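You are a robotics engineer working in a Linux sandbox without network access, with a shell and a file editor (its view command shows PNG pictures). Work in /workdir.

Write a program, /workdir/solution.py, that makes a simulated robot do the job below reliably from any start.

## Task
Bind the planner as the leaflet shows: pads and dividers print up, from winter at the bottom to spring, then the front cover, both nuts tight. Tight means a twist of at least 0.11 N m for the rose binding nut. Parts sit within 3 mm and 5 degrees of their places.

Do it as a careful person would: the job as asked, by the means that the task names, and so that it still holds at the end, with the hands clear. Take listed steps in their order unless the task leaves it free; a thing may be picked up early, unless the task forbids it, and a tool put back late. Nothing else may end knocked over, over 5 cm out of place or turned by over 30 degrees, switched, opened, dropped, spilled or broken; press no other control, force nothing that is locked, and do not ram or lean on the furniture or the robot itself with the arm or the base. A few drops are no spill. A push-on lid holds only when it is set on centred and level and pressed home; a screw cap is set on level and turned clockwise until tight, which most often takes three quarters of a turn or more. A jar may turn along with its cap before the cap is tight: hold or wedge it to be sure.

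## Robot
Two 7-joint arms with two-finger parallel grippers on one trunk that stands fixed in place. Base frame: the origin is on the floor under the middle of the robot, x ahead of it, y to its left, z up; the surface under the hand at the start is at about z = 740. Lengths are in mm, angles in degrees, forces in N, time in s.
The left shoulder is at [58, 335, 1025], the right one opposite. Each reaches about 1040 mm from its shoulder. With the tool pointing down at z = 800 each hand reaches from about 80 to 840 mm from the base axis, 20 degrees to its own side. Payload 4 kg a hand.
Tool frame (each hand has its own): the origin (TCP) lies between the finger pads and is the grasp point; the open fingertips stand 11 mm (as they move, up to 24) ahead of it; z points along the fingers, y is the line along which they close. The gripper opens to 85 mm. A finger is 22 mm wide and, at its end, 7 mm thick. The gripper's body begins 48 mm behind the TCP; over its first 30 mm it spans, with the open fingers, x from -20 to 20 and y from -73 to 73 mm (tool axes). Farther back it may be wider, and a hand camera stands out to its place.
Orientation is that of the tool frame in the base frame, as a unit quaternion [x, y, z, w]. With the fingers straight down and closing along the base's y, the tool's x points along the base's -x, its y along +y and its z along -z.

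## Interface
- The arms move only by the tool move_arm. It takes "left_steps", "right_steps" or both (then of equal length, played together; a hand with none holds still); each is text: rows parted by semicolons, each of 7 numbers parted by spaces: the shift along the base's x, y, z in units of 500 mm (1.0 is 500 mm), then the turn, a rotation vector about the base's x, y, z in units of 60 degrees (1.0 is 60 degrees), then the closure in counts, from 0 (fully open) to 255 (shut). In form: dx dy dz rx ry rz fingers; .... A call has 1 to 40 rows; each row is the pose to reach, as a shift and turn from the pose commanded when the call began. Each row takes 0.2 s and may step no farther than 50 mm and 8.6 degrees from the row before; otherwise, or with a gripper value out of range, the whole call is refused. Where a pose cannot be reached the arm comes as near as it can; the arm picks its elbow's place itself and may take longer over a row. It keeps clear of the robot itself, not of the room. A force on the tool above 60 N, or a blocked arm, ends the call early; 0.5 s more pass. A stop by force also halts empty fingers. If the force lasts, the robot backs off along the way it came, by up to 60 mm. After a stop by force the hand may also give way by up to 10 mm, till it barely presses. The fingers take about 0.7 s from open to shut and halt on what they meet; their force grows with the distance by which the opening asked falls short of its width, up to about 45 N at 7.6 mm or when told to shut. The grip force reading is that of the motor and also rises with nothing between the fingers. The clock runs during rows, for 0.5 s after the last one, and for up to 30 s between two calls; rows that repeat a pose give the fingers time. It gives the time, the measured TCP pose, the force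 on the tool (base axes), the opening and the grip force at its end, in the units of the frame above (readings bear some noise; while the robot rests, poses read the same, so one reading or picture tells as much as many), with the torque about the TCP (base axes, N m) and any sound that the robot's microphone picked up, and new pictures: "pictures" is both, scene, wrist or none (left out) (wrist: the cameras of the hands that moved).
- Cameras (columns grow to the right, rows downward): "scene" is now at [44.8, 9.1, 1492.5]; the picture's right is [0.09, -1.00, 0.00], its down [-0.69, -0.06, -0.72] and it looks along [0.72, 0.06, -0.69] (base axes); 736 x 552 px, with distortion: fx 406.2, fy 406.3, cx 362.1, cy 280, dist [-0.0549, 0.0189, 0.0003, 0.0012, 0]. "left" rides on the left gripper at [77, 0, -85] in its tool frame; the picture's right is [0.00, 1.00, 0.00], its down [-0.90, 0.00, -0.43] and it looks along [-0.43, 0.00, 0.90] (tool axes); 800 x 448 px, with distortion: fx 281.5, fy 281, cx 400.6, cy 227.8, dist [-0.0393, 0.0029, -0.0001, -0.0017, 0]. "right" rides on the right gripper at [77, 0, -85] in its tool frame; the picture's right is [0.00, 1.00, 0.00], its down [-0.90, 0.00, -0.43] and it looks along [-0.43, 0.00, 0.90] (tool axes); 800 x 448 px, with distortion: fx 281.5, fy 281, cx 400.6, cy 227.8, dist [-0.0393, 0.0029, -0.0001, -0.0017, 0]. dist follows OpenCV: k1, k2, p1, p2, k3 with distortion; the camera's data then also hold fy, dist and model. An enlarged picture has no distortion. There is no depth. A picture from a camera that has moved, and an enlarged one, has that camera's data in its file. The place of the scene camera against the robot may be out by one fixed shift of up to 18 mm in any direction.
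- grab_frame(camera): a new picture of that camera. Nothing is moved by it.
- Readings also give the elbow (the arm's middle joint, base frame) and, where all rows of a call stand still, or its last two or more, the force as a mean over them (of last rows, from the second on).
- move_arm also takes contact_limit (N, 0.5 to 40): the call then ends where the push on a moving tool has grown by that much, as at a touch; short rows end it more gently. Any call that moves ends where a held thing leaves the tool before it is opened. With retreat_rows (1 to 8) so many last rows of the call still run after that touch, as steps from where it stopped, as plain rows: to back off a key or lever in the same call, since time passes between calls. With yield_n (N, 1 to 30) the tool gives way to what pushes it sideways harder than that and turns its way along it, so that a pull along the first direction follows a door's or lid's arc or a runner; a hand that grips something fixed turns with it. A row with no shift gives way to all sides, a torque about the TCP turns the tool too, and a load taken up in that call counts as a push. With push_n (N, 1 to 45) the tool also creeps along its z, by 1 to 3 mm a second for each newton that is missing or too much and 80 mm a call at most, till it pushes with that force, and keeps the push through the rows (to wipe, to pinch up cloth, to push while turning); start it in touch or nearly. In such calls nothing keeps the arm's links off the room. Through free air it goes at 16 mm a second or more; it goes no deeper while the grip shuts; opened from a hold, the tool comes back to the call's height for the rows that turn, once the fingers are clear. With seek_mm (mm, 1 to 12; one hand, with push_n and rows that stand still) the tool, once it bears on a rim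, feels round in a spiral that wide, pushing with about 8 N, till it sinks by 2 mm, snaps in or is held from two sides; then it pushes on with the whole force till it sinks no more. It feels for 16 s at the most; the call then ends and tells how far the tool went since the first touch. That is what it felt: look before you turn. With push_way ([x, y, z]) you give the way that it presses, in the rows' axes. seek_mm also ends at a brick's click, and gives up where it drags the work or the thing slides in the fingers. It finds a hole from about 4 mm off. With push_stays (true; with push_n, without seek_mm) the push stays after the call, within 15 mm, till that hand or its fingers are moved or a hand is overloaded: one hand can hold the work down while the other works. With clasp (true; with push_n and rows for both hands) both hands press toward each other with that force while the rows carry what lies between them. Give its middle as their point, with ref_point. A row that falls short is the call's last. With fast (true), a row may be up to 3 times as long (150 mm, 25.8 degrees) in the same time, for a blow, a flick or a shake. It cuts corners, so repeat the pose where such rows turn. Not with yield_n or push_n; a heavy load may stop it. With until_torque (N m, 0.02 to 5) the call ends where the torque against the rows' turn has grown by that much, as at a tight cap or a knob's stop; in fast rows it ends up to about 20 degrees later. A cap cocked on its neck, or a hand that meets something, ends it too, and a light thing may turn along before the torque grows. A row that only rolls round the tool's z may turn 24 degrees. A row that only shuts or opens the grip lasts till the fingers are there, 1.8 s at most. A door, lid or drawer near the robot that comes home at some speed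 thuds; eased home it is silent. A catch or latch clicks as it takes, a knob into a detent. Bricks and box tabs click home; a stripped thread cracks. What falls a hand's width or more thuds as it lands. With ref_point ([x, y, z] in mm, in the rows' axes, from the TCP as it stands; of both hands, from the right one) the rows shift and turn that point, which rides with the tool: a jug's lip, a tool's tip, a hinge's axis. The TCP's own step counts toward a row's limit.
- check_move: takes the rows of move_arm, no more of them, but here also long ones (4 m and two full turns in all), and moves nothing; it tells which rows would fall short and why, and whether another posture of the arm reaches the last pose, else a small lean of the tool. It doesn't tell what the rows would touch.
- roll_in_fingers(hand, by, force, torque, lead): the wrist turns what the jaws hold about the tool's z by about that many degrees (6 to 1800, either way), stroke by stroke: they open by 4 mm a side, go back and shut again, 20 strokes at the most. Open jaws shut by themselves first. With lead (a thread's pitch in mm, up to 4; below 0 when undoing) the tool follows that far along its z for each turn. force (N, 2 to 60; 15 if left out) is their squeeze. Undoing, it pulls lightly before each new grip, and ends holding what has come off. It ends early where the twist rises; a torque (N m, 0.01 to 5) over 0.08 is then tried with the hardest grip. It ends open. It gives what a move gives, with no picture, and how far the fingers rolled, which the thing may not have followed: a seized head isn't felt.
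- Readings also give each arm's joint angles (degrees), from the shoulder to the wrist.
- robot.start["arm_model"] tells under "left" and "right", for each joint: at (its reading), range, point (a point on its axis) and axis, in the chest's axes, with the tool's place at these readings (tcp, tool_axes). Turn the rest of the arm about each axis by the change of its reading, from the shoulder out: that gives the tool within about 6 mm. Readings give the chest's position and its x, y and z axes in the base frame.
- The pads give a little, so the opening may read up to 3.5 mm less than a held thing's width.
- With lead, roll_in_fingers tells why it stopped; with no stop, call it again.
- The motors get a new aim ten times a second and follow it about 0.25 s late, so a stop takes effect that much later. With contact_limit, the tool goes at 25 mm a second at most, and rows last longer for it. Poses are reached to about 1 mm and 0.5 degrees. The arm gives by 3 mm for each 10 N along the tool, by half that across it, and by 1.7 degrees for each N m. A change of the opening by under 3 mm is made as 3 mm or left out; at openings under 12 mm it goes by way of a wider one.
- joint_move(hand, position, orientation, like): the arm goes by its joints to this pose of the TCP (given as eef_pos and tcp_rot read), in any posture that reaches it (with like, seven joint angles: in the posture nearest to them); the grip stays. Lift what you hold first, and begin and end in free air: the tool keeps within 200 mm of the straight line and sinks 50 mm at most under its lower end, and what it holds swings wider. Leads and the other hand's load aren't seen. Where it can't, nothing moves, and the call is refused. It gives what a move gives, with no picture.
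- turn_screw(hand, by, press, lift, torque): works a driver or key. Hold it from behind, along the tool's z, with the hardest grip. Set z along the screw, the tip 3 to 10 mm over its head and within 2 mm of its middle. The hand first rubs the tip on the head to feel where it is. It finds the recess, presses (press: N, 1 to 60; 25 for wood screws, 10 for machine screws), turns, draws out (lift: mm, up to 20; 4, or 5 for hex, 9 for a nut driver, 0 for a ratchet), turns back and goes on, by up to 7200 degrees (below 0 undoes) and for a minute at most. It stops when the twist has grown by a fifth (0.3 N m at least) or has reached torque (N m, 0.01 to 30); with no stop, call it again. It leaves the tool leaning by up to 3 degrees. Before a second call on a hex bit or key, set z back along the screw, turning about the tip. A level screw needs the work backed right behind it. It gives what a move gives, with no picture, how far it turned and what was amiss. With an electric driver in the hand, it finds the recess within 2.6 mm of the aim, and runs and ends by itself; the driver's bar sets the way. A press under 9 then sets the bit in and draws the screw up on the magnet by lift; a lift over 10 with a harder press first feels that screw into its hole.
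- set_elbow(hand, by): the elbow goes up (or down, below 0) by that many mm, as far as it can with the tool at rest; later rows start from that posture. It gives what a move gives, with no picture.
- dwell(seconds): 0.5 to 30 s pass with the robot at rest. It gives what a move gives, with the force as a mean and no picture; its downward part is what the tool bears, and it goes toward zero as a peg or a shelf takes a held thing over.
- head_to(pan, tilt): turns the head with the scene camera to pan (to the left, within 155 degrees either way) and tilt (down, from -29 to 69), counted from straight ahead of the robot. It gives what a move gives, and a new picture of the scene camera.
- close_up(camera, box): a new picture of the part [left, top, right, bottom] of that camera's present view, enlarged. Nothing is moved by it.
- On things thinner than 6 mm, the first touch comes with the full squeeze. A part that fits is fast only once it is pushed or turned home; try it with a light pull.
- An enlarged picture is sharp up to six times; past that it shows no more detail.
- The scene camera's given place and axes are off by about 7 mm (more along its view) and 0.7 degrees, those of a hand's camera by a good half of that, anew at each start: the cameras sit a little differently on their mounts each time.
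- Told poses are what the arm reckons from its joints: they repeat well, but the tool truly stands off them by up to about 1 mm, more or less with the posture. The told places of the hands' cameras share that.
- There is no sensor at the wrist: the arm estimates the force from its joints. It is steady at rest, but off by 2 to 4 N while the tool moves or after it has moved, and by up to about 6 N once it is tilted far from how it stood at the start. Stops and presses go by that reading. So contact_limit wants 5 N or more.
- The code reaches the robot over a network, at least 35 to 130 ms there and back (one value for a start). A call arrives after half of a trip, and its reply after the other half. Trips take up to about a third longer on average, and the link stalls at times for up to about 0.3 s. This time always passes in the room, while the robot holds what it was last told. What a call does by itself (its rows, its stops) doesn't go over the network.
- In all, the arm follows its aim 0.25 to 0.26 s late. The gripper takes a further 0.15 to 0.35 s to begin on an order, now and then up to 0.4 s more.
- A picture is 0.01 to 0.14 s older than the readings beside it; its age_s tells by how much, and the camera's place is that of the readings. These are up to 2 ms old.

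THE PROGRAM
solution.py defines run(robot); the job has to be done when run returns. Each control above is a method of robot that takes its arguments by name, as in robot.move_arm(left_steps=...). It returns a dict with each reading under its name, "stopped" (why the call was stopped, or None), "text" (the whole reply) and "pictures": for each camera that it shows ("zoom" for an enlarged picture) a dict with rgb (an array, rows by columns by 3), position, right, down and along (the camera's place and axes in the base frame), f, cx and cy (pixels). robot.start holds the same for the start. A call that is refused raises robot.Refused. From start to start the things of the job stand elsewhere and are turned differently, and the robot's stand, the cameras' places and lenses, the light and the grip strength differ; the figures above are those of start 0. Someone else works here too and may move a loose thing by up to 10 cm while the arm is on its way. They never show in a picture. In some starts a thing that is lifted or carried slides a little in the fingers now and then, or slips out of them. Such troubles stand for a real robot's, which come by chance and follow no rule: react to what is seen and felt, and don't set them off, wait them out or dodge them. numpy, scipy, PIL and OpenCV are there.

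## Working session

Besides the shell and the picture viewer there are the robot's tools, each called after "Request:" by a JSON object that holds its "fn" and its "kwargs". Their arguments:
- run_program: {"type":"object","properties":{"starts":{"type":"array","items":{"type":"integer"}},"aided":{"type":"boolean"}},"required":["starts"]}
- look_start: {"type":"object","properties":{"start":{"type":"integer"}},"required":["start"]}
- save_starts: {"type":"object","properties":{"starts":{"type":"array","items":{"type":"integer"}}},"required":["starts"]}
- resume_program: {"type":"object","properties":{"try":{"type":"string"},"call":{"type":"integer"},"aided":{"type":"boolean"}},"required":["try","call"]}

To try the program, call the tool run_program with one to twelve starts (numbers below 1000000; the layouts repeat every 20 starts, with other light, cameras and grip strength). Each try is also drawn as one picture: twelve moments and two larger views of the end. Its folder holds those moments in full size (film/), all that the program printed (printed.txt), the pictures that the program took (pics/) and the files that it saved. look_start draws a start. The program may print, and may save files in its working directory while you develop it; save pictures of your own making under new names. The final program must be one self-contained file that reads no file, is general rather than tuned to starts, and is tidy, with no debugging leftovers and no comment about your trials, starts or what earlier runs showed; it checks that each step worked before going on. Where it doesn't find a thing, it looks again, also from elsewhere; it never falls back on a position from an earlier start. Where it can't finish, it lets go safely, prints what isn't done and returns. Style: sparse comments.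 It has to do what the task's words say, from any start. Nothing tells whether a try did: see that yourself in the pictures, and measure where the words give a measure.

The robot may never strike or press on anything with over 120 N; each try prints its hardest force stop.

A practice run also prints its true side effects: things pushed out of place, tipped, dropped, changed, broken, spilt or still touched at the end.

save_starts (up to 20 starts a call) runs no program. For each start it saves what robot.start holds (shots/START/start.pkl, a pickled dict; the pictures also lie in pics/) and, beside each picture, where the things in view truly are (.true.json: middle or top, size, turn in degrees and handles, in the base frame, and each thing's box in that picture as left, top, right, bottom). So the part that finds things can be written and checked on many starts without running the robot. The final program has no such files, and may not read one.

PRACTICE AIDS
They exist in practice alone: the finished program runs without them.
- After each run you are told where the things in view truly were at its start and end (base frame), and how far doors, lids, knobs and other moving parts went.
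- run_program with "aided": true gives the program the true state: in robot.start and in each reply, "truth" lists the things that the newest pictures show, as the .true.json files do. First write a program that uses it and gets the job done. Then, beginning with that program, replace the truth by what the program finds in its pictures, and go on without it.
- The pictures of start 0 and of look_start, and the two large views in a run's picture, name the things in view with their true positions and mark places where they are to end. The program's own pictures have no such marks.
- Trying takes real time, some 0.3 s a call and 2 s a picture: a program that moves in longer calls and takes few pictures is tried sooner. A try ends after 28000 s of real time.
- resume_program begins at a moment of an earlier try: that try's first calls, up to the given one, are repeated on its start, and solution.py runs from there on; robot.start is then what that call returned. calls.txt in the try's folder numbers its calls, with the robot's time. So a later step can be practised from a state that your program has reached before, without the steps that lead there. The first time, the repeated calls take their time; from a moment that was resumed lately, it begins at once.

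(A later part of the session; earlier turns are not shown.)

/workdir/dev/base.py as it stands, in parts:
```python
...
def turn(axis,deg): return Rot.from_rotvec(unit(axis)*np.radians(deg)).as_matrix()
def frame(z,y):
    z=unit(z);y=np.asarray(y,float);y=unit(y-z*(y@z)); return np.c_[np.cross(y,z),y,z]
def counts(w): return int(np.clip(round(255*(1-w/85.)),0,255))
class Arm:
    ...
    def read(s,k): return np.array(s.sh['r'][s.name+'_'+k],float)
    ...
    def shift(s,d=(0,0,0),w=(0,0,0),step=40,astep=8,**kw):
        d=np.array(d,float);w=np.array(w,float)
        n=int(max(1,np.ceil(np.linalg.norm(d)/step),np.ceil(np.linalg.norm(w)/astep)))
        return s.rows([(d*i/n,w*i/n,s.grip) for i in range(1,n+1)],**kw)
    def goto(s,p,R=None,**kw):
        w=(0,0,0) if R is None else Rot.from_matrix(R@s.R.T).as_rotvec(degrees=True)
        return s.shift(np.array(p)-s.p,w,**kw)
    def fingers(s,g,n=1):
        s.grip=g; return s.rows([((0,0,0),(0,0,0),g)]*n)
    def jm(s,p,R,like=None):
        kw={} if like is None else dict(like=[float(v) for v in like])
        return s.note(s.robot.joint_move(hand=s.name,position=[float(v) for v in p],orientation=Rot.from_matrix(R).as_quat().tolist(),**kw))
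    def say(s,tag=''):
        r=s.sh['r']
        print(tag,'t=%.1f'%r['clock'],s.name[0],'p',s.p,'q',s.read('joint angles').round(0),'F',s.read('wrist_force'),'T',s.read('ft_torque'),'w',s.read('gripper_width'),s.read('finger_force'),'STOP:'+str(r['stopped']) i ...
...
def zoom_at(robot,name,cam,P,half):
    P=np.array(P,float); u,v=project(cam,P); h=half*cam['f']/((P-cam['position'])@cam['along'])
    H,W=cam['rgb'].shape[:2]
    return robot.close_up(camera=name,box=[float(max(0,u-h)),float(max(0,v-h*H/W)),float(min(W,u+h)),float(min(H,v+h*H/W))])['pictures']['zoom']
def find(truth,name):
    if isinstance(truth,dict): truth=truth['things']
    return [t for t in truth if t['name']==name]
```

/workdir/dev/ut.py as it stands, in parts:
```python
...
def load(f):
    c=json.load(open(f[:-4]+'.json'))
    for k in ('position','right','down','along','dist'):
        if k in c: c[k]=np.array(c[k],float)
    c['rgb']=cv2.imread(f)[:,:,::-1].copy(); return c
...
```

View /workdir/v/a.png

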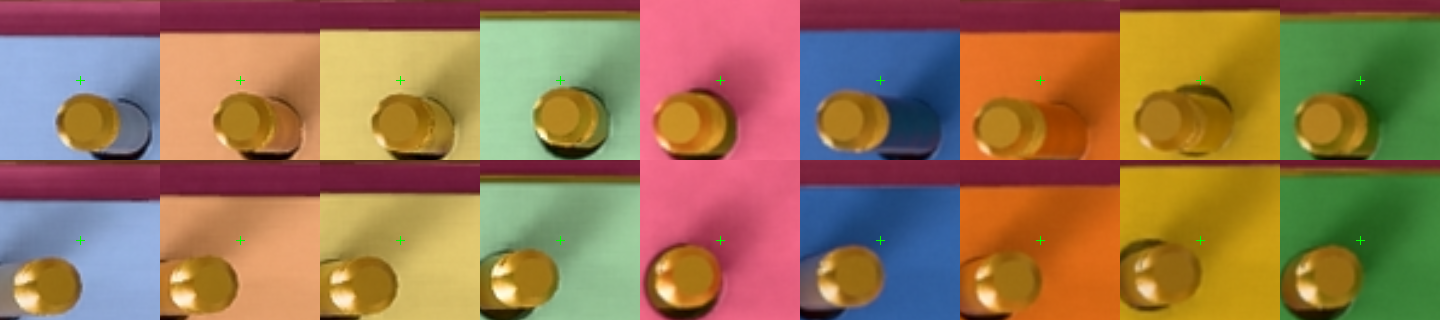

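```bash
cd /workdir/dev && cat > e6.py <<'EOF'
ORDER=['blue page pad','blue tab divider','orange page pad','orange tab divider','yellow page pad','yellow tab divider','green page pad','green tab divider','planner front cover']
away=frame(-Z,-Y)
LIKE=[7,45,0,70,0,70,-7]
CAM=np.array([77,0,-85.])
def wrist_dist(arm,p,R): return np.linalg.norm(p-309.5*R[:,2]-np.array([58,335*arm.side,1025]))
def lean(t,az=0): return turn(Z,az)@turn(Y,-t)@away
def run(robot):
    sh={'r':robot.start}; L=Arm(robot,'left',sh); Rr=Arm(robot,'right',sh)
    T={}; N=[]; LOG=[]
    def upd(r):
        for t in r.get('truth') or []:
            if 'nut' in t['name']: continue
            T[t['name']]=t
        return r
    def keep(tag,A,c,**kw):
        c=dict(c); cv2.imwrite('k%03d_%s.png'%(len(LOG),tag),c.pop('rgb')[...,::-1]); LOG.append(dict(tag=tag,hand=A.name,cam=c,p=A.p,R=A.R,truth=dict(T),**kw)); pickle.dump(LOG,open('log.pkl','wb'))
    def view(tag,A,c,R):
        r=upd(A.goto(np.array(c)-R@CAM,R,pictures='wrist')); cam=r['pictures'][A.name]; keep(tag,A,cam,nuts=find(r['truth'],'rose binding nut')); A.say(tag); return cam
    def home(A): A.jm([600,A.side*260,1010],away,LIKE)
    upd(robot.start)
    home(L); home(Rr)
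    for A in (L,Rr):
        for y in ((420,280,140) if A is L else (-380,-240,-100)): view('survey',A,[610,y,1120],lean(28))
        home(A)
    jig=np.array(T['planner back cover']['centre']); posts=np.array([jig[0]+41.5,jig[1],817.]); jc=np.array([jig[0],jig[1],778.])
    def watch(B,tag): return view(tag,B,[800,jig[1],1045],lean(28))
    for A in (L,Rr):
        s=A.side
        for tilt,az,dist in ((55,-15*s,290),(35,-75*s,270),(12,-20*s,270),(35,35*s,280)):
            R=lean(tilt,az); d=R@np.array([-np.sin(np.radians(17)),0,np.cos(np.radians(17))])
            cam=view('cal',A,jc-d*dist,R); keep('calz',A,zoom_at(robot,A.name,cam,jc,150))
        home(A)
        cam=watch(A,'watch0'); keep('watch0z',A,zoom_at(robot,A.name,cam,posts-20*X,105)); keep('watch0zz',A,zoom_at(robot,A.name,cam,posts,55))
        home(A)
    top=778
    for name in ORDER:
        A,B=(Rr,L) if 'pad' in name else (L,Rr)
        for k in range(3):
            t=T[name]; c=np.array(t['centre']); yaw=(t['yaw']+90)%180-90; th=t['size'][2]
            e=turn(Z,yaw)@X; n=turn(Z,yaw)@Y*-A.side
            hole=np.array([c[0],c[1],759+(4 if 'cover' in name else 0)]); edge=861 if 'cover' in name else 853
            for ln in range(0,20):
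                Rg=lean(ln,yaw)
                pg=np.array([c[0],c[1],edge])-Rg[:,2]*3
                if wrist_dist(A,pg+48*Z,Rg)<712: break
            A.grip=0
            r=upd(A.goto(pg+48*Z,Rg,pictures='wrist')); keep('pre',A,r['pictures'][A.name],name=name)
            if np.linalg.norm(np.array(T[name]['centre'])-c)<1.5: break
            print('MOVED',name,c,T[name])
        A.fingers(counts(24))
        A.goto(pg,Rg,step=15); A.fingers(255); A.say(name+' lean %d'%ln)
        S=frame(n,-Z)
        hR=A.R.T@S; hp=A.R.T@(hole-A.p)
        A.shift([0,0,35],step=10)
        r=A.shift(-e*70+Z*100,pictures='wrist'); upd(r); A.say('lift'); keep('lift',A,r['pictures'][A.name],name=name)
        al=9
        Sw=turn(Y,al)@frame(Z,X); Rp=Sw@hR.T
        tcp=lambda z: np.array([posts[0],posts[1],z])-Rp@hp
        A.goto([660,jig[1]+A.side*110,960],Rp)
        A.goto(tcp(880),Rp)
        A.goto(tcp(817+th/2+6),Rp); A.say('hover')
        cam=watch(B,'watch')
        t=T[name]; print('   ',t)
        keep('hover',B,zoom_at(robot,B.name,cam,posts-20*X,105),name=name,holes=A.p+A.R@hp,S=A.R@hR)
        if A.read('gripper_width')<1: print('LOST'); return
        off=np.array([jig[0]-(7 if 'tab' in name else 0)+.6,jig[1]])-np.array(t['centre'][:2]); dy=-90-t['yaw']
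        if np.abs(off).max()>1.2 or abs(dy)>.5:
            print('FIX',off,dy); A.shift([off[0],off[1],0],[0,0,dy],ref_point=(np.array(t['centre'])-A.p).tolist()); hp=A.R.T@(posts+Z*(th/2+6)-A.p); Rp=A.R
        zf=max(top+6+th/2,797)
        A.goto(tcp(zf),Rp,step=3); A.say('down')
        keep('down',B,zoom_at(robot,B.name,cam,posts-20*X,105),name=name,holes=A.p+A.R@hp,S=A.R@hR)
        A.fingers(counts(th+9))
        A.shift(-Sw[:,1]*45,step=8); A.say('out')
        upd(robot.grab_frame(camera=B.name)); print('   ',T[name])
        keep('after',B,zoom_at(robot,B.name,cam,posts-20*X,105),name=name)
        B.goto([600,B.side*260,1010],away)
        A.shift([0,0,60]); A.goto([660,jig[1]+A.side*110,960]); A.grip=0; A.goto([600,A.side*260,1010],away); home(A); A.say('back')
        top+=th
    th=32
    def pose(p,az):
        R=lean(th,az)
        corner=np.array(p)+turn(Z,az)@X*-2+Z*1.5
        return corner+11*R[:,0]-23.7*R[:,2],R
    for A in (L,Rr):
        post=posts+Y*40*A.side
        view('nuts',A,[610,jig[1]+A.side*70,1060],lean(28))
        for k in range(3):
            ns=[t['centre'] for t in find(sh['r']['truth'],'rose binding nut') if t['centre'][2]<760]
            nut=np.array(max(ns,key=lambda c:c[1]*A.side) if k==0 else min(ns,key=lambda c:np.linalg.norm(np.array(c)-nut))); nut[2]=740
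            p,R=pose(nut,-20*A.side); A.grip=counts(60)
            r=A.goto(p+70*Z,R,pictures='wrist'); keep('nutpre',A,r['pictures'][A.name],nuts=find(r['truth'],'rose binding nut'))
            if min(np.linalg.norm(np.array(t['centre'][:2])-nut[:2]) for t in find(r['truth'],'rose binding nut'))<1.5: break
            print('NUT MOVED')
        keep('nutprez',A,zoom_at(robot,A.name,r['pictures'][A.name],nut+12*Z,45),nut=nut)
        A.grip=counts(40); A.goto(p+20*Z,R); A.goto(p,R,step=10); A.fingers(255); A.say('grip')
        A.shift([0,0,130])
        az0=np.degrees(np.arctan2(post[1]-335*A.side,post[0]-58))
        p,R=pose(post,az0+45); f=turn(Z,az0+45)@X
        A.goto(p+50*Z-22*f,R); r=A.goto(p+5*Z-22*f,R,pictures='wrist'); A.say('beside'); cam=r['pictures'][A.name]
        print([t for t in r['truth'] if 'nut' in t['name']])
        keep('nuthand',A,zoom_at(robot,A.name,cam,post-14*f+Z*8,45),nuts=find(r['truth'],'rose binding nut'),post=post)
        A.goto(p+4*Z,R); A.goto(p+3*Z,R); A.shift([0,0,-7],step=1.5); A.say('down')
        def nutinfo():
            r=robot.grab_frame(camera=A.name); t=[t for t in r['truth'] if 'nut' in t['name'] and np.linalg.norm(np.array(t['centre'])-post)<20]
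            print('    nut',[(a['centre'],a['yaw'],a['tilt']) for a in t]); return t[0]['yaw'] if t else None
        yaw=nutinfo(); slips=0
        if yaw is None: return
        for k in range(32):
            t0=A.read('ft_torque'); log=[]
            if k<20:
                r=A.shift(w=[0,0,-90],astep=8.5,ref_point=(post-A.p).tolist(),**({'until_torque':0.3} if A is Rr else {})); log=[(A.read('ft_torque')[2].item(),round(float(A.read('ft_torque')@A.R[:,2]),2))]
                if r['stopped']: print(r['stopped'])
            else:
                for j in range(6):
                    r=A.shift(w=[0,0,-15],astep=7.5,ref_point=(post-A.p).tolist(),**({'until_torque':0.3} if A is Rr else {}))
                    log.append((A.read('ft_torque')[2].item(),round(float(A.read('ft_torque')@A.R[:,2]),2)))
                    if r['stopped']: print(r['stopped'])
                    for key in r:
                        if 'sound' in key or 'heard' in key or 'micro' in key: print(key,r[key])
            print(k,'t0',t0[2],log,A.read('wrist_force'))
            if k==0:
                A.shift([0,0,3],step=1); A.say('pull'); A.shift([0,0,-3],step=1)
            if k>=19 or k==0:
                y2=nutinfo()
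                if k>19 and (y2 is None or abs((yaw-y2)%360-90)>15): slips+=1
                yaw=y2
                if slips>=3: break
            A.fingers(counts(32))
            A.shift(w=[0,0,90],astep=8.5,ref_point=(post-A.p).tolist())
            p,R=pose([post[0],post[1],max(809.5,815-.25*(k+1))],az0+45); A.goto(p,R); A.fingers(255)
        A.fingers(counts(60)); r=A.shift([0,0,40],pictures='wrist'); keep('nutend',A,zoom_at(robot,A.name,r['pictures'][A.name],post,45)); A.shift([-40,0,60]); home(A)
    keep('end',A,zoom_at(robot,'scene',robot.start['pictures']['scene'],posts,110))
EOF
cat base.py e6.py > ../solution.py; python3 -m pyflakes ../solution.py 2>/dev/null
```

```text
(no output)
```

Request:
{"fn": "run_program", "kwargs": {"starts": [0,1,3,5], "aided": true}}

```text
start 0: the program ran to its end; ended at 437 s after 249 calls; force stops 0; side effects: plan back is still touched; picture: runs/008_start0/film.png
truly, at the start (base frame, mm): blue page pad middle [720.0, -262.0, 800.0], turned -6.0 degrees; blue tab divider middle [695.0, 410.0, 807.0], turned -159.0 degrees; orange page pad middle [729.0, -182.0, 800.0], turned -6.0 degrees; orange tab divider middle [738.0, 298.0, 807.0], turned -159.0 degrees; yellow page pad middle [716.0, -302.0, 800.0], turned -6.0 degrees; yellow tab divider middle [680.0, 448.0, 807.0], turned -159.0 degrees; green page pad middle [724.0, -222.0, 800.0], turned -6.0 degrees; green tab divider middle [724.0, 336.0, 807.0], turned -159.0 degrees; planner front cover middle [709.0, 373.0, 804.0], turned -159.0 degrees; rose binding nut middle [586.0, 88.0, 746.0], turned -82.0 degrees; rose binding nut middle [653.0, -94.0, 746.0], turned -6.0 degrees; teal earbud case middle [605.0, 660.0, 752.0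], turned -20.0 degrees; pink travel mouse middle [620.0, 745.0, 755.0], turned -4.0 degrees; orange battery case middle [700.0, 670.0, 750.0], turned -10.0 degrees; pad rack middle [722.0, -242.0, 771.0], turned -96.0 degrees; grey action camera middle [732.0, 754.0, 761.0], turned 5.0 degrees
truly, at the end (base frame, mm): blue page pad middle [765.0, 70.0, 780.0], turned -90.0 degrees; blue tab divider middle [758.0, 70.0, 784.0], turned -90.0 degrees; orange page pad middle [765.0, 70.0, 787.0], turned -90.0 degrees; orange tab divider middle [758.0, 70.0, 791.0], turned -90.0 degrees; yellow page pad middle [765.0, 70.0, 794.0], turned -90.0 degrees; yellow tab divider middle [759.0, 70.0, 798.0], turned -90.0 degrees; green page pad middle [765.0, 70.0, 801.0], turned -90.0 degrees; green tab divider middle [758.0, 70.0, 805.0], turned -90.0 degrees; planner front cover middle [765.0, 70.0, 807.0], turned -90.0 degrees; rose binding nut middle [589.0, 157.0, 746.0], turned -84.0 degrees; rose binding nut middle [653.0, -94.0, 746.0], turned -6.0 degrees; planner back cover middle [765.0, 70.0, 796.0], turned -90.0 degrees; planner leaflet middle [977.0, 169.0, 873.0], turned -98.0 degrees; pad rack middle [722.0, -242.0, 771.0], turned -96.0 degrees; tab rack middle [709.0, 373.0, 771.0], turned -69.0 degrees
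.8 -2.   0.4] T [ 0.6  -0.15  0.15] w 2.1 39.5 
out t=371.9 l p [665.6  70.7 833.6] q [ 23.  70. -24. 111. -33. -93. -70.] F [ 2.  -4.7 -1. ] T [ 0.79 -0.33  0.68] w 10.7 0.1 
    {'name': 'green tab divider', 'centre': [757.0, 70.0, 805.0], 'size': [150.0, 119.0, 2.0], 'yaw': -90.0, 'tilt': 0, 'foot_top_z': [804.0, 806.0]}
back t=383.5 l p [ 600.4  259.5 1009.8] q [  2.  34. -10.  66.   5.  80. -11.] F [ 0.4  0.7 -2.5] T [ 0.06  0.13 -0.1 ] w 85.3 0.2 
planner front cover lean 0 t=389.6 l p [709.1 372.4 864. ] q [ -5.  56.  -3.  50.   3.  74. -18.] F [ 1.7  1.3 -1.7] T [-0.1   0.21 -0.03] w 2.7 40.2 
lift t=393.2 l p [643.7 347.8 998.9] q [ -3.  40.  -3.  57.   2.  83. -20.] F [ 0.7  1.8 -2.3] T [-0.25  0.   -0.1 ] w 2.7 40.4 
hover t=400.2 l p [706.9  69.2 841.3] q [ 17.  72. -30. 105. -28. -89. -63.] F [ 0.1 -3.2  1.5] T [0.58 0.16 0.36] w 2.7 40.2 
watch t=403.6 r p [771.4  69.1 934.3] q [ 35.  65.  -0.  25.  17.  68. -38.] F [1.  0.9 0.2] T [-0.12  0.07  0.29] w 85.3 0.1 
    {'name': 'planner front cover', 'centre': [766.0, 71.0, 832.0], 'size': [158.0, 113.0, 3.0], 'yaw': -90.0, 'tilt': 9, 'foot_top_z': [822.0, 842.0]}
down t=405.5 l p [706.8  69.8 829.9] q [ 17.  73. -29. 105. -27. -89. -63.] F [-0.8 -3.3  0.6] T [ 0.72 -0.1   0.43] w 2.7 40.4 
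out t=409.4 l p [662.6  69.1 836.5] q [ 19.  72. -30. 112. -30. -96. -66.] F [ 1.6 -3.1  0. ] T [ 0.52 -0.11  0.41] w 12.0 0.0 
    {'name': 'planner front cover', 'centre': [765.0, 70.0, 807.0], 'size': [158.0, 113.0, 3.0], 'yaw': -90.0, 'tilt': 0, 'foot_top_z': [806.0, 809.0]}
back t=420.7 l p [ 599.9  259.7 1009. ] q [  2.  35. -10.  66.   6.  80. -11.] F [ 2.4  1.4 -1.8] T [-0.12  0.4  -0.01] w 85.3 0.1 
nuts t=422.4 l p [582.2 140.8 949.4] q [ 22.  24.  -6. 103.  30.  31. -50.] F [ 2.2 -0.2 -1.7] T [ 0.37  0.2  -0.05] w 85.3 0.2 
grip t=429.1 l p [580.9  90.  767. ] q [ 39.  46.  18. 114.  38. -13. -49.] F [1.4 0.4 0.2] T [ 0.31  0.29 -0.12] w 0.0 32.9 
beside t=433.7 l p [782.8  95.8 851.3] q [ 30.  60.   4.  52.  30.  52. -72.] F [ 2.2 -0.6 -1.2] T [0.35 0.23 0.13] w 0.0 33.0 
[{'name': 'rose binding nut', 'centre': [589.0, 157.0, 746.0], 'size': [23.0, 23.0, 12.0], 'yaw': -84.0, 'tilt': 0, 'foot_top_z': [740.0, 752.0]}, {'name': 'rose binding nut', 'centre': [653.0, -94.0, 746.0], 'size': [23.0, 23.0, 12.0], 'yaw': -6.0, 'tilt': 0, 'foot_top_z': [740.0, 752.0]}]
down t=437.2 l p [801.8 107.1 842.8] q [ 28.  63.   4.  48.  29.  53. -70.] F [ 0.6 -0.4  1.2] T [ 0.46 -0.02  0.07] w 0.0 35.1 
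    nut []

start 1: the program ran to its end; ended at 752 s after 448 calls; force stops 0; side effects: plan back is still touched; picture: runs/008_start1/film.png
truly, at the start (base frame, mm): blue page pad middle [712.0, -246.0, 800.0], turned 35.0 degrees; blue tab divider middle [656.0, 305.0, 807.0], turned 163.0 degrees; orange page pad middle [666.0, -181.0, 800.0], turned 35.0 degrees; orange tab divider middle [621.0, 190.0, 807.0], turned 163.0 degrees; yellow page pad middle [735.0, -279.0, 800.0], turned 35.0 degrees; yellow tab divider middle [667.0, 343.0, 807.0], turned 163.0 degrees; green page pad middle [689.0, -214.0, 800.0], turned 35.0 degrees; green tab divider middle [633.0, 228.0, 807.0], turned 163.0 degrees; planner front cover middle [644.0, 267.0, 804.0], turned 163.0 degrees; rose binding nut middle [615.0, 42.0, 746.0], turned -91.0 degrees; rose binding nut middle [642.0, -12.0, 746.0], turned -120.0 degrees; pad rack middle [701.0, -230.0, 771.0], turned -55.0 degrees; tab rack middle [644.0, 267.0, 771.0], turned -107.0 degrees; planner back cover middle [765.0, 20.0, 796.0], turned -90.0 degrees
truly, at the end (base frame, mm): blue tab divider middle [759.0, 20.0, 784.0], turned -91.0 degrees; orange page pad middle [765.0, 20.0, 787.0], turned -91.0 degrees; orange tab divider middle [758.0, 20.0, 791.0], turned -90.0 degrees; yellow page pad middle [744.0, -4.0, 794.0], turned -95.0 degrees; yellow tab divider middle [758.0, 19.0, 798.0], turned -90.0 degrees; green page pad middle [765.0, 19.0, 801.0], turned -90.0 degrees; green tab divider middle [758.0, 19.0, 805.0], turned -90.0 degrees; planner front cover middle [765.0, 19.0, 807.0], turned -90.0 degrees; rose binding nut middle [806.0, 60.0, 815.0], turned -60.0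 degrees; rose binding nut middle [572.0, 78.0, 746.0], turned -152.0 degrees; planner back cover middle [765.0, 20.0, 796.0], turned -90.0 degrees; planner leaflet middle [986.0, 51.0, 873.0], turned -94.0 degrees; pad rack middle [701.0, -230.0, 771.0], turned -55.0 degrees; tab rack middle [638.0, 257.0, 771.0], turned -103.0 degrees; teal earbud case middle [605.0, 610.0, 752.0], turned -20.0 degrees
.5  1. ]
9 t0 0.03 [(-0.06, 0.11)] [-0.1 -3.3  3.2]
10 t0 -0.09 [(0.02, -0.06)] [ 1.8 -3.6  1.3]
11 t0 0.01 [(0.26, -0.13)] [-0.9 -3.8  1.5]
12 t0 -0.07 [(-0.01, -0.02)] [-0.1 -4.3  2. ]
13 t0 -0.01 [(0.06, -0.06)] [-0.4 -3.8  2. ]
14 t0 -0.08 [(0.15, -0.02)] [-0.6 -4.1  2.4]
15 t0 0.0 [(0.2, -0.07)] [-0.2 -3.2  1. ]
16 t0 0.04 [(0.02, 0.01)] [-1.3 -3.4  1.2]
17 t0 -0.11 [(0.15, -0.06)] [ 1.3 -3.1  0.7]
18 t0 -0.15 [(-0.27, 0.15)] [ 1.9 -3.6  1.2]
19 t0 -0.1 [(0.08, -0.02)] [-0.4 -2.3  2.7]
    nut [([806.0, 61.0, 816.0], -50.0, 0)]
20 t0 -0.15 [(-0.05, 0.05), (-0.13, -0.02), (-0.08, -0.02), (-0.03, -0.03), (0.28, -0.26), (0.13, -0.09)] [ 0.5 -3.8  1.4]
    nut [([805.0, 61.0, 816.0], -140.0, 0)]
21 t0 0.14 [(-0.06, -0.01), (0.14, -0.09), (0.06, -0.06), (0.06, -0.08), (-0.04, -0.01), (0.03, 0.03)] [ 1.8 -4.4  2.2]
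    nut [([805.0, 61.0, 816.0], 130.0, 0)]
22 t0 -0.23 [(-0.07, -0.02), (0.21, -0.23), (0.03, -0.01), (0.1, -0.03), (0.12, -0.17), (-0.1, 0.02)] [ 1.4 -5.8  1.7]
    nut [([805.0, 61.0, 815.0], 40.0, 0)]
23 t0 -0.03 [(0.04, -0.06), (0.0, -0.01), (-0.01, -0.14), (0.13, -0.05), (0.17, -0.12), (0.33, -0.2)] [-0.9 -3.1  2.2]
    nut [([806.0, 61.0, 815.0], -48.0, 0)]
24 t0 0.21 [(0.13, 0.07), (-0.15, 0.09), (0.21, -0.28), (-0.05, -0.02), (0.15, -0.16), (0.18, -0.09)] [-1.2 -0.3  0.2]
    nut [([806.0, 60.0, 815.0], -58.0, 0)]
25 t0 -0.06 [(0.17, -0.17), (-0.06, -0.04), (0.25, -0.25), (-0.08, -0.02), (0.24, -0.34), (0.3, -0.21)] [-5.5 -1.9  2.9]
    nut [([806.0, 61.0, 815.0], -60.0, 0)]
26 t0 -0.05 [(0.09, -0.14), (0.12, -0.22), (0.02, -0.1), (-0.05, 0.03), (0.2, -0.19), (0.14, -0.08)] [-1.7 -1.7  0.7]
    nut [([806.0, 60.0, 815.0], -60.0, 0)]
nuts t=736.3 r p [581.4 -51.9 949. ] q [ 38.  29.   2.  93.  25.  37. -53.] F [-0.8  0.5  0. ] T [-0.07 -0.12 -0.1 ] w 85.2 0.0 
grip t=742.3 r p [637.4 -13.8 767.5] q [ 36.  50.   7.  97.  32.   2. -44.] F [0.  1.4 0.7] T [-0.21 -0.28 -0.11] w 22.3 20.6 
beside t=746.9 r p [796.4 -44.2 849.8] q [ -3.  77. -67.  38.  43.  62.  42.] F [-0.5  0.6  2.5] T [-0.2  -0.13  0.22] w 0.0 14.8 
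[{'name': 'rose binding nut', 'centre': [806.0, 60.0, 815.0], 'size': [23.0, 23.0, 12.0], 'yaw': -60.0, 'tilt': 0, 'foot_top_z': [809.0, 821.0]}, {'name': 'rose binding nut', 'centre': [572.0, 78.0, 746.0], 'size': [23.0, 23.0, 12.0], 'yaw': -152.0, 'tilt': 180, 'foot_top_z': [740.0, 752.0]}]
down t=751.8 r p [804.7 -24.6 842.9] q [  1.  78. -66.  32.  42.  63.  43.] F [-0.4 -0.6  3.6] T [ 0.01 -0.01  0.39] w 0.0 10.8 
    nut []

start 3: the program ran to its end; ended at 420 s after 253 calls; force stops 0; side effects: plan nut0 is still touched; picture: runs/008_start3/film.png
truly, at the start (base frame, mm): blue page pad middle [724.0, -276.0, 800.0], turned -24.0 degrees; blue tab divider middle [675.0, 271.0, 807.0], turned -174.0 degrees; orange page pad middle [756.0, -202.0, 800.0], turned -24.0 degrees; orange tab divider middle [689.0, 152.0, 807.0], turned -174.0 degrees; yellow page pad middle [708.0, -312.0, 800.0], turned -24.0 degrees; yellow tab divider middle [671.0, 311.0, 807.0], turned -174.0 degrees; green page pad middle [740.0, -239.0, 800.0], turned -24.0 degrees; green tab divider middle [684.0, 192.0, 807.0], turned -174.0 degrees; planner front cover middle [680.0, 232.0, 804.0], turned -174.0 degrees; rose binding nut middle [720.0, 42.0, 746.0], turned 147.0 degrees; rose binding nut middle [682.0, -13.0, 746.0], turned -23.0 degrees; pad rack middle [732.0, -257.0, 771.0], turned -114.0 degrees; teal earbud case middle [655.0, 560.0, 752.0], turned -20.0 degrees; pink travel mouse middle [670.0, 645.0, 755.0], turned -4.0 degrees; orange battery case middle [750.0, 570.0, 750.0], turned -10.0 degrees
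truly, at the end (base frame, mm): blue page pad middle [814.0, -29.0, 780.0], turned -90.0 degrees; blue tab divider middle [807.0, -29.0, 784.0], turned -90.0 degrees; orange page pad middle [814.0, -30.0, 787.0], turned -90.0 degrees; orange tab divider middle [807.0, -30.0, 791.0], turned -90.0 degrees; yellow page pad middle [814.0, -30.0, 794.0], turned -90.0 degrees; yellow tab divider middle [807.0, -29.0, 798.0], turned -90.0 degrees; green page pad middle [814.0, -30.0, 801.0], turned -90.0 degrees; green tab divider middle [807.0, -30.0, 805.0], turned -90.0 degrees; planner front cover middle [814.0, -30.0, 807.0], turned -90.0 degrees; rose binding nut middle [836.0, 5.0, 820.0], turned -171.0 degrees; rose binding nut middle [682.0, -13.0, 746.0], turned -23.0 degrees; planner back cover middle [815.0, -30.0, 796.0], turned -90.0 degrees; planner leaflet middle [1001.0, -86.0, 873.0], turned -92.0 degrees; tab rack middle [680.0, 232.0, 771.0], turned -84.0 degrees; pad rack middle [732.0, -257.0, 771.0], turned -114.0 degrees
0.] F [1.9 0.8 4.1] T [ 0.29  0.88 -0.5 ] w 2.0 28.2 
out t=352.8 l p [715.9 -30.4 833.4] q [ 44.  69.  -3.  91. -48. -69. -72.] F [1.6 0.9 1.9] T [ 0.33  0.57 -0.47] w 10.8 0.0 
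    {'name': 'green tab divider', 'centre': [807.0, -30.0, 805.0], 'size': [150.0, 119.0, 2.0], 'yaw': -90.0, 'tilt': 0, 'foot_top_z': [804.0, 806.0]}
back t=365.4 l p [ 599.5  260.1 1009.5] q [  2.  34. -10.  66.   6.  80. -11.] F [1.  0.8 0.1] T [-0.11  0.2  -0.07] w 85.2 0.0 
planner front cover lean 0 t=372.6 l p [679.3 231.9 862.6] q [  6.  53.  -7.  58.   6.  70. -18.] F [ 0.2 -0.6  0.6] T [ 0.05  0.14 -0.05] w 2.8 29.3 
lift t=376.0 l p [610.6 225.  997.5] q [  7.  37.  -7.  63.   4.  80. -20.] F [0.3 1.7 0.2] T [-0.3   0.09  0.01] w 2.8 29.3 
hover t=383.0 l p [758.2 -30.3 839.8] q [ 38.  70.  -8.  84. -46. -67. -65.] F [1.6 1.8 3.3] T [ 0.38  0.75 -0.57] w 2.8 29.6 
watch t=385.9 r p [771.9 -32.  935.1] q [ 28.  53.   0.  50.  15.  53. -34.] F [-1.5  1.3 -0.2] T [-0.24 -0.18 -0.05] w 85.2 0.1 
    {'name': 'planner front cover', 'centre': [815.0, -29.0, 830.0], 'size': [158.0, 113.0, 3.0], 'yaw': -90.0, 'tilt': 9, 'foot_top_z': [819.0, 841.0]}
down t=387.3 l p [758.5 -30.5 828.9] q [ 38.  72.  -8.  83. -45. -67. -66.] F [1.8 1.8 3.5] T [ 0.32  0.78 -0.67] w 2.8 29.7 
out t=390.3 l p [713.5 -31.  836.5] q [ 40.  69. -10.  91. -46. -73. -69.] F [1.5 2.  2.3] T [ 0.32  0.55 -0.48] w 12.0 0.0 
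    {'name': 'planner front cover', 'centre': [814.0, -30.0, 807.0], 'size': [158.0, 113.0, 3.0], 'yaw': -90.0, 'tilt': 0, 'foot_top_z': [806.0, 809.0]}
back t=402.7 l p [ 600.2  260.3 1010.6] q [  2.  34.  -9.  66.   5.  80. -11.] F [-0.6  0.2 -2.1] T [-0.02 -0.17 -0.14] w 85.2 0.1 
nuts t=405.3 l p [582.1  40.3 947.8] q [ 39.  30.   2.  92.  26.  38. -56.] F [-1.1  1.   0.7] T [ 0.12  0.   -0.3 ] w 85.2 0.1 
grip t=411.3 l p [715.3  43.4 768. ] q [ 22.  55.  -4.  84.  30.  11. -32.] F [0.3 1.2 1.8] T [ 0.09  0.32 -0.27] w 22.4 33.7 
beside t=416.7 l p [829.6   0.8 849.5] q [ 32.  82.  14.   2.  12.  77. -56.] F [1.1 1.  1.1] T [-0.03  0.46 -0.32] w 22.4 33.3 
[{'name': 'rose binding nut', 'centre': [834.0, 3.0, 828.0], 'size': [23.0, 23.0, 12.0], 'yaw': -170.0, 'tilt': 0, 'foot_top_z': [821.0, 834.0]}, {'name': 'rose binding nut', 'centre': [682.0, -13.0, 746.0], 'size': [23.0, 23.0, 12.0], 'yaw': -23.0, 'tilt': 0, 'foot_top_z': [740.0, 752.0]}]
down t=420.1 l p [831.2   2.4 840.9] q [ 33.  81.  16.   6.  10.  74. -57.] F [-0.2  0.5  0.9] T [ 0.1   0.17 -0.33] w 22.4 33.5 
    nut []

start 5: the program ran to its end; ended at 109 s after 47 calls; force stops 0; side effects: none; picture: runs/008_start5/film.png
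truly, at the start (base frame, mm): blue page pad middle [689.0, -224.0, 800.0], turned 36.0 degrees; blue tab divider middle [732.0, 310.0, 807.0], turned 180.0 degrees; orange page pad middle [642.0, -159.0, 800.0], turned 36.0 degrees; orange tab divider middle [732.0, 190.0, 807.0], turned 180.0 degrees; yellow page pad middle [712.0, -256.0, 800.0], turned 36.0 degrees; yellow tab divider middle [733.0, 350.0, 807.0], turned 180.0 degrees; green page pad middle [665.0, -191.0, 800.0], turned 36.0 degrees; green tab divider middle [732.0, 230.0, 807.0], turned 180.0 degrees; planner front cover middle [732.0, 270.0, 804.0], turned 180.0 degrees; rose binding nut middle [566.0, 74.0, 746.0], turned -126.0 degrees; rose binding nut middle [588.0, 6.0, 746.0], turned 36.0 degrees; pad rack middle [677.0, -208.0, 771.0], turned -54.0 degrees; teal earbud case middle [605.0, 610.0, 752.0], turned -20.0 degrees
truly, at the end (base frame, mm): blue page pad middle [688.0, -225.0, 800.0], turned 36.0 degrees; blue tab divider middle [732.0, 310.0, 807.0], turned 180.0 degrees; orange page pad middle [642.0, -159.0, 800.0], turned 36.0 degrees; orange tab divider middle [732.0, 190.0, 807.0], turned 180.0 degrees; yellow page pad middle [712.0, -256.0, 800.0], turned 36.0 degrees; yellow tab divider middle [733.0, 350.0, 807.0], turned 180.0 degrees; green page pad middle [665.0, -191.0, 800.0], turned 36.0 degrees; green tab divider middle [732.0, 230.0, 807.0], turned 180.0 degrees; planner front cover middle [732.0, 270.0, 804.0], turned 180.0 degrees; rose binding nut middle [566.0, 74.0, 746.0], turned -126.0 degrees; planner back cover middle [765.0, 20.0, 796.0], turned -90.0 degrees; pad rack middle [677.0, -208.0, 771.0], turned -54.0 degrees; planner leaflet middle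 [1017.0, 9.0, 873.0], turned -86.0 degrees; tab rack middle [732.0, 270.0, 771.0], turned -90.0 degrees
 0.1 
survey t=20.1 l p [ 581.8  139.4 1008.7] q [ 22.  20.  -6.  97.  22.  40. -42.] F [ 0.5 -0.5  0.7] T [-0.14  0.26  0.33] w 85.0 0.2 
survey t=24.4 r p [ 582.1 -380.2 1008.8] q [-18.  15. -13. 104.   0.  33.   6.] F [-0.7  1.2  0.6] T [-0.21  0.15  0.07] w 85.0 0.1 
survey t=25.9 r p [ 582.  -240.1 1009.1] q [  7.  15.  -8. 103.  16.  35. -25.] F [0.3 0.5 1.4] T [0.06 0.14 0.11] w 85.0 0.1 
survey t=27.3 r p [ 581.2  -99.5 1008.2] q [ 28.  22.  -5.  93.  24.  44. -47.] F [0.4 0.  0.9] T [-0.06  0.01  0.11] w 85.0 0.0 
cal t=32.7 l p [617.3  59.7 895.4] q [ 60.  42.  39. 121.   6. -28. -34.] F [-2.   1.9 -0.1] T [-0.17 -0.11  0.32] w 85.0 0.1 
cal t=36.1 l p [738.4 114.8 919.8] q [  9.  54.  14.  55. 131. -69. -89.] F [-0.5 -1.3  1.4] T [0.07 0.14 0.56] w 85.0 0.1 
cal t=38.5 l p [733.8  31.2 948.3] q [  35.   61.   46.   31.  140.  -84. -173.] F [ 0.3  1.2 -1. ] T [-0.32  0.07  0.36] w 85.0 0.1 
cal t=40.9 l p [720.6  13.6 943.8] q [  50.   75.  105.   45.   92.  -94. -176.] F [-0.2  0.4 -1.2] T [-0.09 -0.07  0.4 ] w 85.0 0.0 
watch0 t=56.7 l p [771.6  20.2 934.2] q [ 28.  54.  -2.  48.  18.  55. -36.] F [ 0.2  0.2 -0.9] T [-0.2  -0.05  0.38] w 85.0 0.0 
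cal t=62.0 r p [617.6 -19.8 895.6] q [ 69.  46.  46. 117.  12. -24. -47.] F [-0.1  0.5  1.7] T [0.04 0.1  0.06] w 85.0 0.2 
cal t=65.9 r p [738.9 -74.1 921.7] q [ 16.  55.  21.  54. 126. -69. -91.] F [-1.   0.8 -1.1] T [-0.02 -0.04 -0.07] w 85.0 0.0 
cal t=69.9 r p [732.9   7.1 946.6] q [  38.   71.   92.   22.   94.  -96. -175.] F [0.4 0.4 1. ] T [-0.02  0.12  0.07] w 85.0 0.0 
cal t=70.9 r p [730.8  10.7 945.6] q [  41.   72.   96.   27.   92.  -96. -176.] F [-0.3  0.3  1. ] T [0.13 0.17 0.22] w 85.0 0.0 
watch0 t=85.6 r p [773.2  19.  933.8] q [ 31.  58.  -1.  40.  18.  59. -38.] F [-0.1  0.8  1.2] T [-0.03  0.17  0.1 ] w 85.0 0.1 
blue page pad lean 0 t=94.9 r p [ 689.  -224.   855.4] q [  4.  55. -15.  55.  13.  71.  19.] F [-0.4  1.   0.7] T [0.07 0.28 0.21] w 4.9 22.9 
lift t=98.0 r p [ 632.1 -265.1  990.7] q [ -1.  40. -16.  60.  10.  81.  23.] F [0.  0.4 0.1] T [-0.07  0.18  0.21] w 0.0 18.4 
hover t=106.6 r p [710.   19.3 841.6] q [ 20.  79. -44.  93. -28. -91. -47.] F [1.4 0.5 2.4] T [0.07 0.46 0.31] w 0.0 18.2 
watch t=108.8 l p [772.   20.1 933.1] q [ 28.  54.  -0.  48.  17.  54. -36.] F [-0.6  0.8  0.6] T [-0.19 -0.09  0.26] w 85.0 0.2 
    {'name': 'blue page pad', 'centre': [688.0, -225.0, 800.0], 'size': [150.0, 105.0, 5.0], 'yaw': 36.0, 'tilt': 90, 'foot_top_z': [748.0, 853.0]}
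LOST
```

```bash
cd /workdir; ls runs
```

```text
002_start0
003_start2
004_start4
005_start2
006_start2
007_start2
008_start0
008_start1
008_start3
008_start5
```

```bash
cd /workdir/runs; for s in 1; do grep -vE "^survey|^cal|^watch|^back|^out" 008_start$s/printed.txt | sed -e "s/'size': \[[^]]*\], //; s/'name': //; s/ q \[[^]]*\]//; s/ T \[[^]]*\]//" | cut -c1-150 | head -62; done; python3 - <<'EOF'
import json,glob
for s in range(20):
    print(s,end=':')
    for c in ['scene','left','right']:
        for t in json.load(open(f'/workdir/shots/{s}/pics/000_{c}.true.json'))['things']:
            if 'back' in t['name']: print(t['centre'],end='')
    print(end='  ')
EOF
```

```text
blue page pad lean 0 t=101.3 r p [ 712.4 -245.8  855.6] F [ 0.9 -1.   1.5] w 4.8 19.3 
lift t=104.4 r p [ 654.6 -286.6  990.5] F [-0.4 -0.7 -0.1] w 4.8 19.4 
hover t=111.2 r p [711.1  20.4 839.9] F [1.7 2.5 0.5] w 4.8 19.4 
    {'blue page pad', 'centre': [766.0, 21.0, 832.0], 'yaw': -90.0, 'tilt': 9, 'foot_top_z': [821.0, 843.0]}
down t=116.1 r p [711.2  19.6 811.4] F [-0.2  0.6  0.8] w 4.8 18.7 
    {'blue page pad', 'centre': [764.0, 20.0, 780.0], 'yaw': -90.0, 'tilt': 0, 'foot_top_z': [778.0, 783.0]}
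blue tab divider lean 0 t=137.1 l p [655.6 304.4 856. ] F [-2.  -0.8  2.8] w 1.9 15.3 
lift t=140.2 l p [588.7 325.3 991.2] F [-1.3 -0.8  0.6] w 1.9 15.5 
hover t=148.4 l p [710.5  19.3 839.7] F [ 0.5 -3.7  1.8] w 1.9 15.5 
    {'blue tab divider', 'centre': [759.0, 19.0, 832.0], 'yaw': -90.0, 'tilt': 9, 'foot_top_z': [821.0, 842.0]}
down t=153.3 l p [711.1  20.  813.5] F [ 0.8 -3.2  1.7] w 1.9 15.6 
    {'blue tab divider', 'centre': [757.0, 21.0, 784.0], 'yaw': -90.0, 'tilt': 0, 'foot_top_z': [783.0, 785.0]}
orange page pad lean 0 t=177.1 r p [ 665.8 -180.8  856.1] F [-2.2 -2.6  3.9] w 4.8 19.3 
lift t=180.1 r p [ 608.2 -220.7  989.8] F [2.  0.8 0.8] w 4.8 19.5 
hover t=187.6 r p [710.1  19.7 841.1] F [ 0.8  1.2 -0.9] w 4.8 19.5 
    {'orange page pad', 'centre': [769.0, 23.0, 832.0], 'yaw': -87.0, 'tilt': 9, 'foot_top_z': [821.0, 843.0]}
FIX [-3.4 -3. ] -3.0
down t=193.5 r p [706.6  19.8 812.9] F [-0.6  0.7 -0.3] w 4.8 19.1 
    {'orange page pad', 'centre': [765.0, 20.0, 787.0], 'yaw': -89.0, 'tilt': 0, 'foot_top_z': [785.0, 790.0]}
orange tab divider lean 0 t=216.4 l p [620.  178.7 855.4] F [-1.7 -0.9  0.8] w 1.9 15.7 
lift t=219.2 l p [551.4 194.9 990.4] F [-0.5 -0.4  0. ] w 1.9 15.6 
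hover t=225.7 l p [711.7  19.2 839.6] F [ 0.7 -2.4  3.3] w 1.9 15.5 
    {'orange tab divider', 'centre': [759.0, 21.0, 833.0], 'yaw': -90.0, 'tilt': 9, 'foot_top_z': [822.0, 844.0]}
down t=230.8 l p [711.4  19.9 812.3] F [ 0.5 -2.8  3.2] w 1.9 15.8 
    {'orange tab divider', 'centre': [759.0, 21.0, 791.0], 'yaw': -90.0, 'tilt': 0, 'foot_top_z': [790.0, 792.0]}
yellow page pad lean 0 t=252.5 r p [ 734.7 -279.4  855.1] F [ 0.3  0.1 -0.4] w 5.3 18.8 
lift t=255.3 r p [ 676.7 -319.3  989.1] F [ 0.9  0.  -2.5] w 4.8 18.9 
hover t=260.3 r p [ 671.1 -181.8  972.9] F [ 1.   3.8 -0.1] w 4.8 19.1 STOP:stopped in row 1 (right hand): the arm was blocked (upper arm on something
    {'yellow page pad', 'centre': [716.0, -164.0, 940.0], 'yaw': -49.0, 'tilt': 44, 'foot_top_z': [878.0, 1003.0]}
FIX [ 49.6 184. ] -41.0
down t=266.9 r p [716.8  15.2 953.7] F [-26.2 -33.3  12.8] w 5.3 19.4 
    {'yellow page pad', 'centre': [742.0, -5.0, 794.0], 'yaw': -94.0, 'tilt': 0, 'foot_top_z': [792.0, 797.0]}
yellow tab divider lean 0 t=297.1 l p [656.3 332.8 855.6] F [-1.4  0.6  0.9] w 1.9 15.4 
lift t=299.9 l p [588.4 348.3 991.1] F [ 0.  -0.4 -0.2] w 1.9 15.7 
hover t=306.9 l p [712.1  19.9 839.7] F [-0.1 -3.4  2.2] w 1.9 15.2 
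    {'yellow tab divider', 'centre': [760.0, 21.0, 832.0], 'yaw': -90.0, 'tilt': 9, 'foot_top_z': [821.0, 843.0]}
FIX [-1.4 -1. ] 0.0
down t=312.3 l p [710.2  19.5 818.7] F [ 0.9 -2.   3.2] w 1.9 15.6 
    {'yellow tab divider', 'centre': [759.0, 20.0, 798.0], 'yaw': -90.0, 'tilt': 0, 'foot_top_z': [797.0, 799.0]}
green page pad lean 0 t=335.1 r p [ 688.4 -214.1  855.9] F [-0.5  0.5  1.6] w 5.3 19.7 
lift t=338.0 r p [ 631.4 -254.7  990. ] F [ 0.6 -0.4 -0.2] w 4.8 18.8 
hover t=344.8 r p [711.3  20.4 841.2] F [ 0.3  1.4 -0.5] w 4.8 19.4 
    {'green page pad', 'centre': [766.0, 20.0, 833.0], 'yaw': -90.0, 'tilt': 9, 'foot_top_z': [822.0, 843.0]}
down t=349.2 r p [710.5  20.5 822.7] F [ 0.1 -0.8  0.9] w 4.8 19.3 
    {'green page pad', 'centre': [764.0, 21.0, 801.0], 'yaw': -90.0, 'tilt': 0, 'foot_top_z': [799.0, 804.0]}
green tab divider lean 0 t=372.3 l p [628.9 216.9 855.5] F [-0.3  0.8  2. ] w 1.9 15.6 
lift t=375.1 l p [560.8 232.8 990.3] F [ 0.8  0.  -0.2] w 1.9 15.6 
hover t=381.6 l p [710.8  19.4 839.6] F [ 1.  -2.9  3.2] w 1.9 15.5 
    {'green tab divider', 'centre': [758.0, 20.0, 832.0], 'yaw': -90.0, 'tilt': 9, 'foot_top_z': [821.0, 842.0]}
down t=386.5 l p [710.6  19.4 824.9] F [ 1.4 -2.9  3.5] w 1.9 15.6 
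    {'green tab divider', 'centre': [758.0, 22.0, 805.0], 'yaw': -91.0, 'tilt': 0, 'foot_top_z': [804.0, 806.0]}
planner front cover lean 0 t=406.8 l p [638.2 254.8 864.2] F [-0.9  0.1  2.2] w 2.9 16.5 
lift t=409.6 l p [569.4 270.7 999.5] F [-0.6 -0.1  0.8] w 2.9 16.7 
hover t=416.4 l p [706.5  20.2 841. ] F [ 1.1 -3.2  2.3] w 2.9 17.3 
    {'planner front cover', 'centre': [772.0, 21.0, 831.0], 'yaw': -90.0, 'tilt': 9, 'foot_top_z': [820.0, 841.0]}
FIX [-6.4 -1. ] 0.0
down t=421.9 l p [700.2  19.6 830.1] F [ 0.3 -2.5  2.4] w 2.9 17.0 
    {'planner front cover', 'centre': [764.0, 20.0, 807.0], 'yaw': -90.0, 'tilt': 0, 'foot_top_z': [806.0, 809.0]}
nuts t=438.1 l p [582.3  90.6 949.2] F [ 0.9 -1.1  1.5] w 85.2 0.0 
grip t=443.9 l p [610.1  43.9 767.2] F [0.  0.2 2.8] w 22.3 20.3 
beside t=449.1 l p [782.   48.1 849.5] F [ 0.9 -0.4  2.1] w 22.3 21.0 
[{'rose binding nut', 'centre': [787.0, 51.0, 828.0], 'yaw': -49.0, 'tilt': 3, 'foot_top_z': [821.0, 835.0]}, {'name': 'rose binding nut', 'centre': [
0:  1:[765.0, 20.0, 796.0][765.0, 20.0, 796.0][765.0, 20.0, 796.0]  2:[765.0, 20.0, 796.0][765.0, 20.0, 796.0][765.0, 20.0, 796.0]  3:  4:[765.0, 20.0, 796.0][765.0, 20.0, 796.0][765.0, 20.0, 796.0]  5:  6:  7:  8:  9:[765.0, 70.0, 796.0][765.0, 70.0, 796.0][765.0, 70.0, 796.0]  10:  11:  12:  13:  14:  15:  16:[765.0, -80.0, 796.0][765.0, -80.0, 796.0][765.0, -80.0, 796.0]  17:  18:[765.0, 20.0, 796.0][765.0, 20.0, 796.0][765.0, 20.0, 796.0]  19:  
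```

```bash
cd /workdir/runs; ls 008_start1 | tr '\n' ' '; for s in 0 3; do echo; echo $s; grep -E "FIX|MOVED|^lift|STOP" 008_start$s/printed.txt | sed -e "s/ q \[[^]]*\]//; s/ T \[[^]]*\]//" | cut -c1-150; done
```

```text
calls.txt film film.png k000_survey.png k001_survey.png k002_survey.png k003_survey.png k004_survey.png k005_survey.png k006_cal.png k007_calz.png k008_cal.png k009_calz.png k010_cal.png k011_calz.png k012_cal.png k013_calz.png k014_watch0.png k015_watch0z.png k016_watch0zz.png k017_cal.png k018_calz.png k019_cal.png k020_calz.png k021_cal.png k022_calz.png k023_cal.png k024_calz.png k025_watch0.png k026_watch0z.png k027_watch0zz.png k028_pre.png k029_lift.png k030_watch.png k031_hover.png k032_down.png k033_after.png k034_pre.png k035_lift.png k036_watch.png k037_hover.png k038_down.png k039_after.png k040_pre.png k041_lift.png k042_watch.png k043_hover.png k044_down.png k045_after.png k046_pre.png k047_lift.png k048_watch.png k049_hover.png k050_down.png k051_after.png k052_pre.png k053_lift.png k054_watch.png k055_hover.png k056_down.png k057_after.png k058_pre.png k059_lift.png k060_watch.png k061_hover.png k062_down.png k063_after.png k064_pre.png k065_lift.png k066_watch.png k067_hover.png k068_down.png k069_after.png k070_pre.png k071_lift.png k072_watch.png k073_hover.png k074_down.png k075_after.png k076_pre.png k077_lift.png k078_watch.png k079_hover.png k080_down.png k081_after.png k082_nuts.png k083_nutpre.png k084_nutprez.png k085_nuthand.png k086_nutend.png k087_nuts.png k088_nutpre.png k089_nutprez.png k090_nuthand.png log.pkl pics printed.txt solution.py 
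0
lift t=101.5 r p [ 649.4 -254.2  990.3] F [ 0.2 -0.2 -1.3] w 4.8 42.8 
lift t=136.9 l p [629.6 384.7 990.9] F [ 2.6  1.7 -1.6] w 2.1 38.6 
lift t=173.1 r p [ 657.9 -174.6  990.8] F [ 0.2 -1.3 -0.9] w 4.8 43.0 
lift t=208.0 l p [672.4 273.6 990.9] F [ 3.6  0.8 -2.5] w 2.1 39.7 
lift t=246.3 r p [ 645.9 -295.1  989.1] F [ 1.4  0.7 -1.5] w 4.8 43.3 
lift t=283.0 l p [614.7 422.5 990.8] F [ 1.2 -0.1 -2.5] w 2.1 39.5 
lift t=322.0 r p [ 654.3 -214.7  991.2] F [ 1.4 -0.1 -0.4] w 4.8 42.9 
lift t=356.9 l p [657.9 311.1 991.2] F [ 2.2  1.2 -2.5] w 2.1 39.2 
FIX [-1.4  0. ] 0.0
lift t=393.2 l p [643.7 347.8 998.9] F [ 0.7  1.8 -2.3] w 2.7 40.4 

3
lift t=81.3 r p [ 659.5 -247.3  990.6] F [-1.5  1.5 -2.3] w 4.8 32.1 
FIX [1.6 1. ] 0.0
lift t=119.5 l p [606.  264.1 990.7] F [ 0.9  1.1 -0.4] w 2.0 28.5 
lift t=155.6 r p [ 691.4 -172.3  991.2] F [-0.8  0.2 -1.1] w 4.8 31.5 
FIX [2.6 1. ] 0.0
lift t=194.0 l p [619.6 143.9 990.1] F [-0.2  0.6 -0.5] w 2.0 28.2 
FIX [-0.4 -2. ] 0.0
lift t=232.2 r p [ 642.9 -283.2  991.3] F [-0.6  1.9  0. ] w 4.8 32.1 
FIX [1.6 1. ] 0.0
lift t=270.2 l p [601.2 304.6 990.8] F [ 0.6 -0.7 -1.1] w 2.0 28.1 
lift t=303.0 r p [ 676.3 -210.3  991.4] F [-1.   0.5 -0.2] w 4.8 31.8 
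FIX [1.6 2. ] 0.0
lift t=340.0 l p [614.2 184.7 990.3] F [ 0.3  1.1 -0.1] w 2.0 28.2 
lift t=376.0 l p [610.6 225.  997.5] F [0.3 1.7 0.2] w 2.8 29.3 
```

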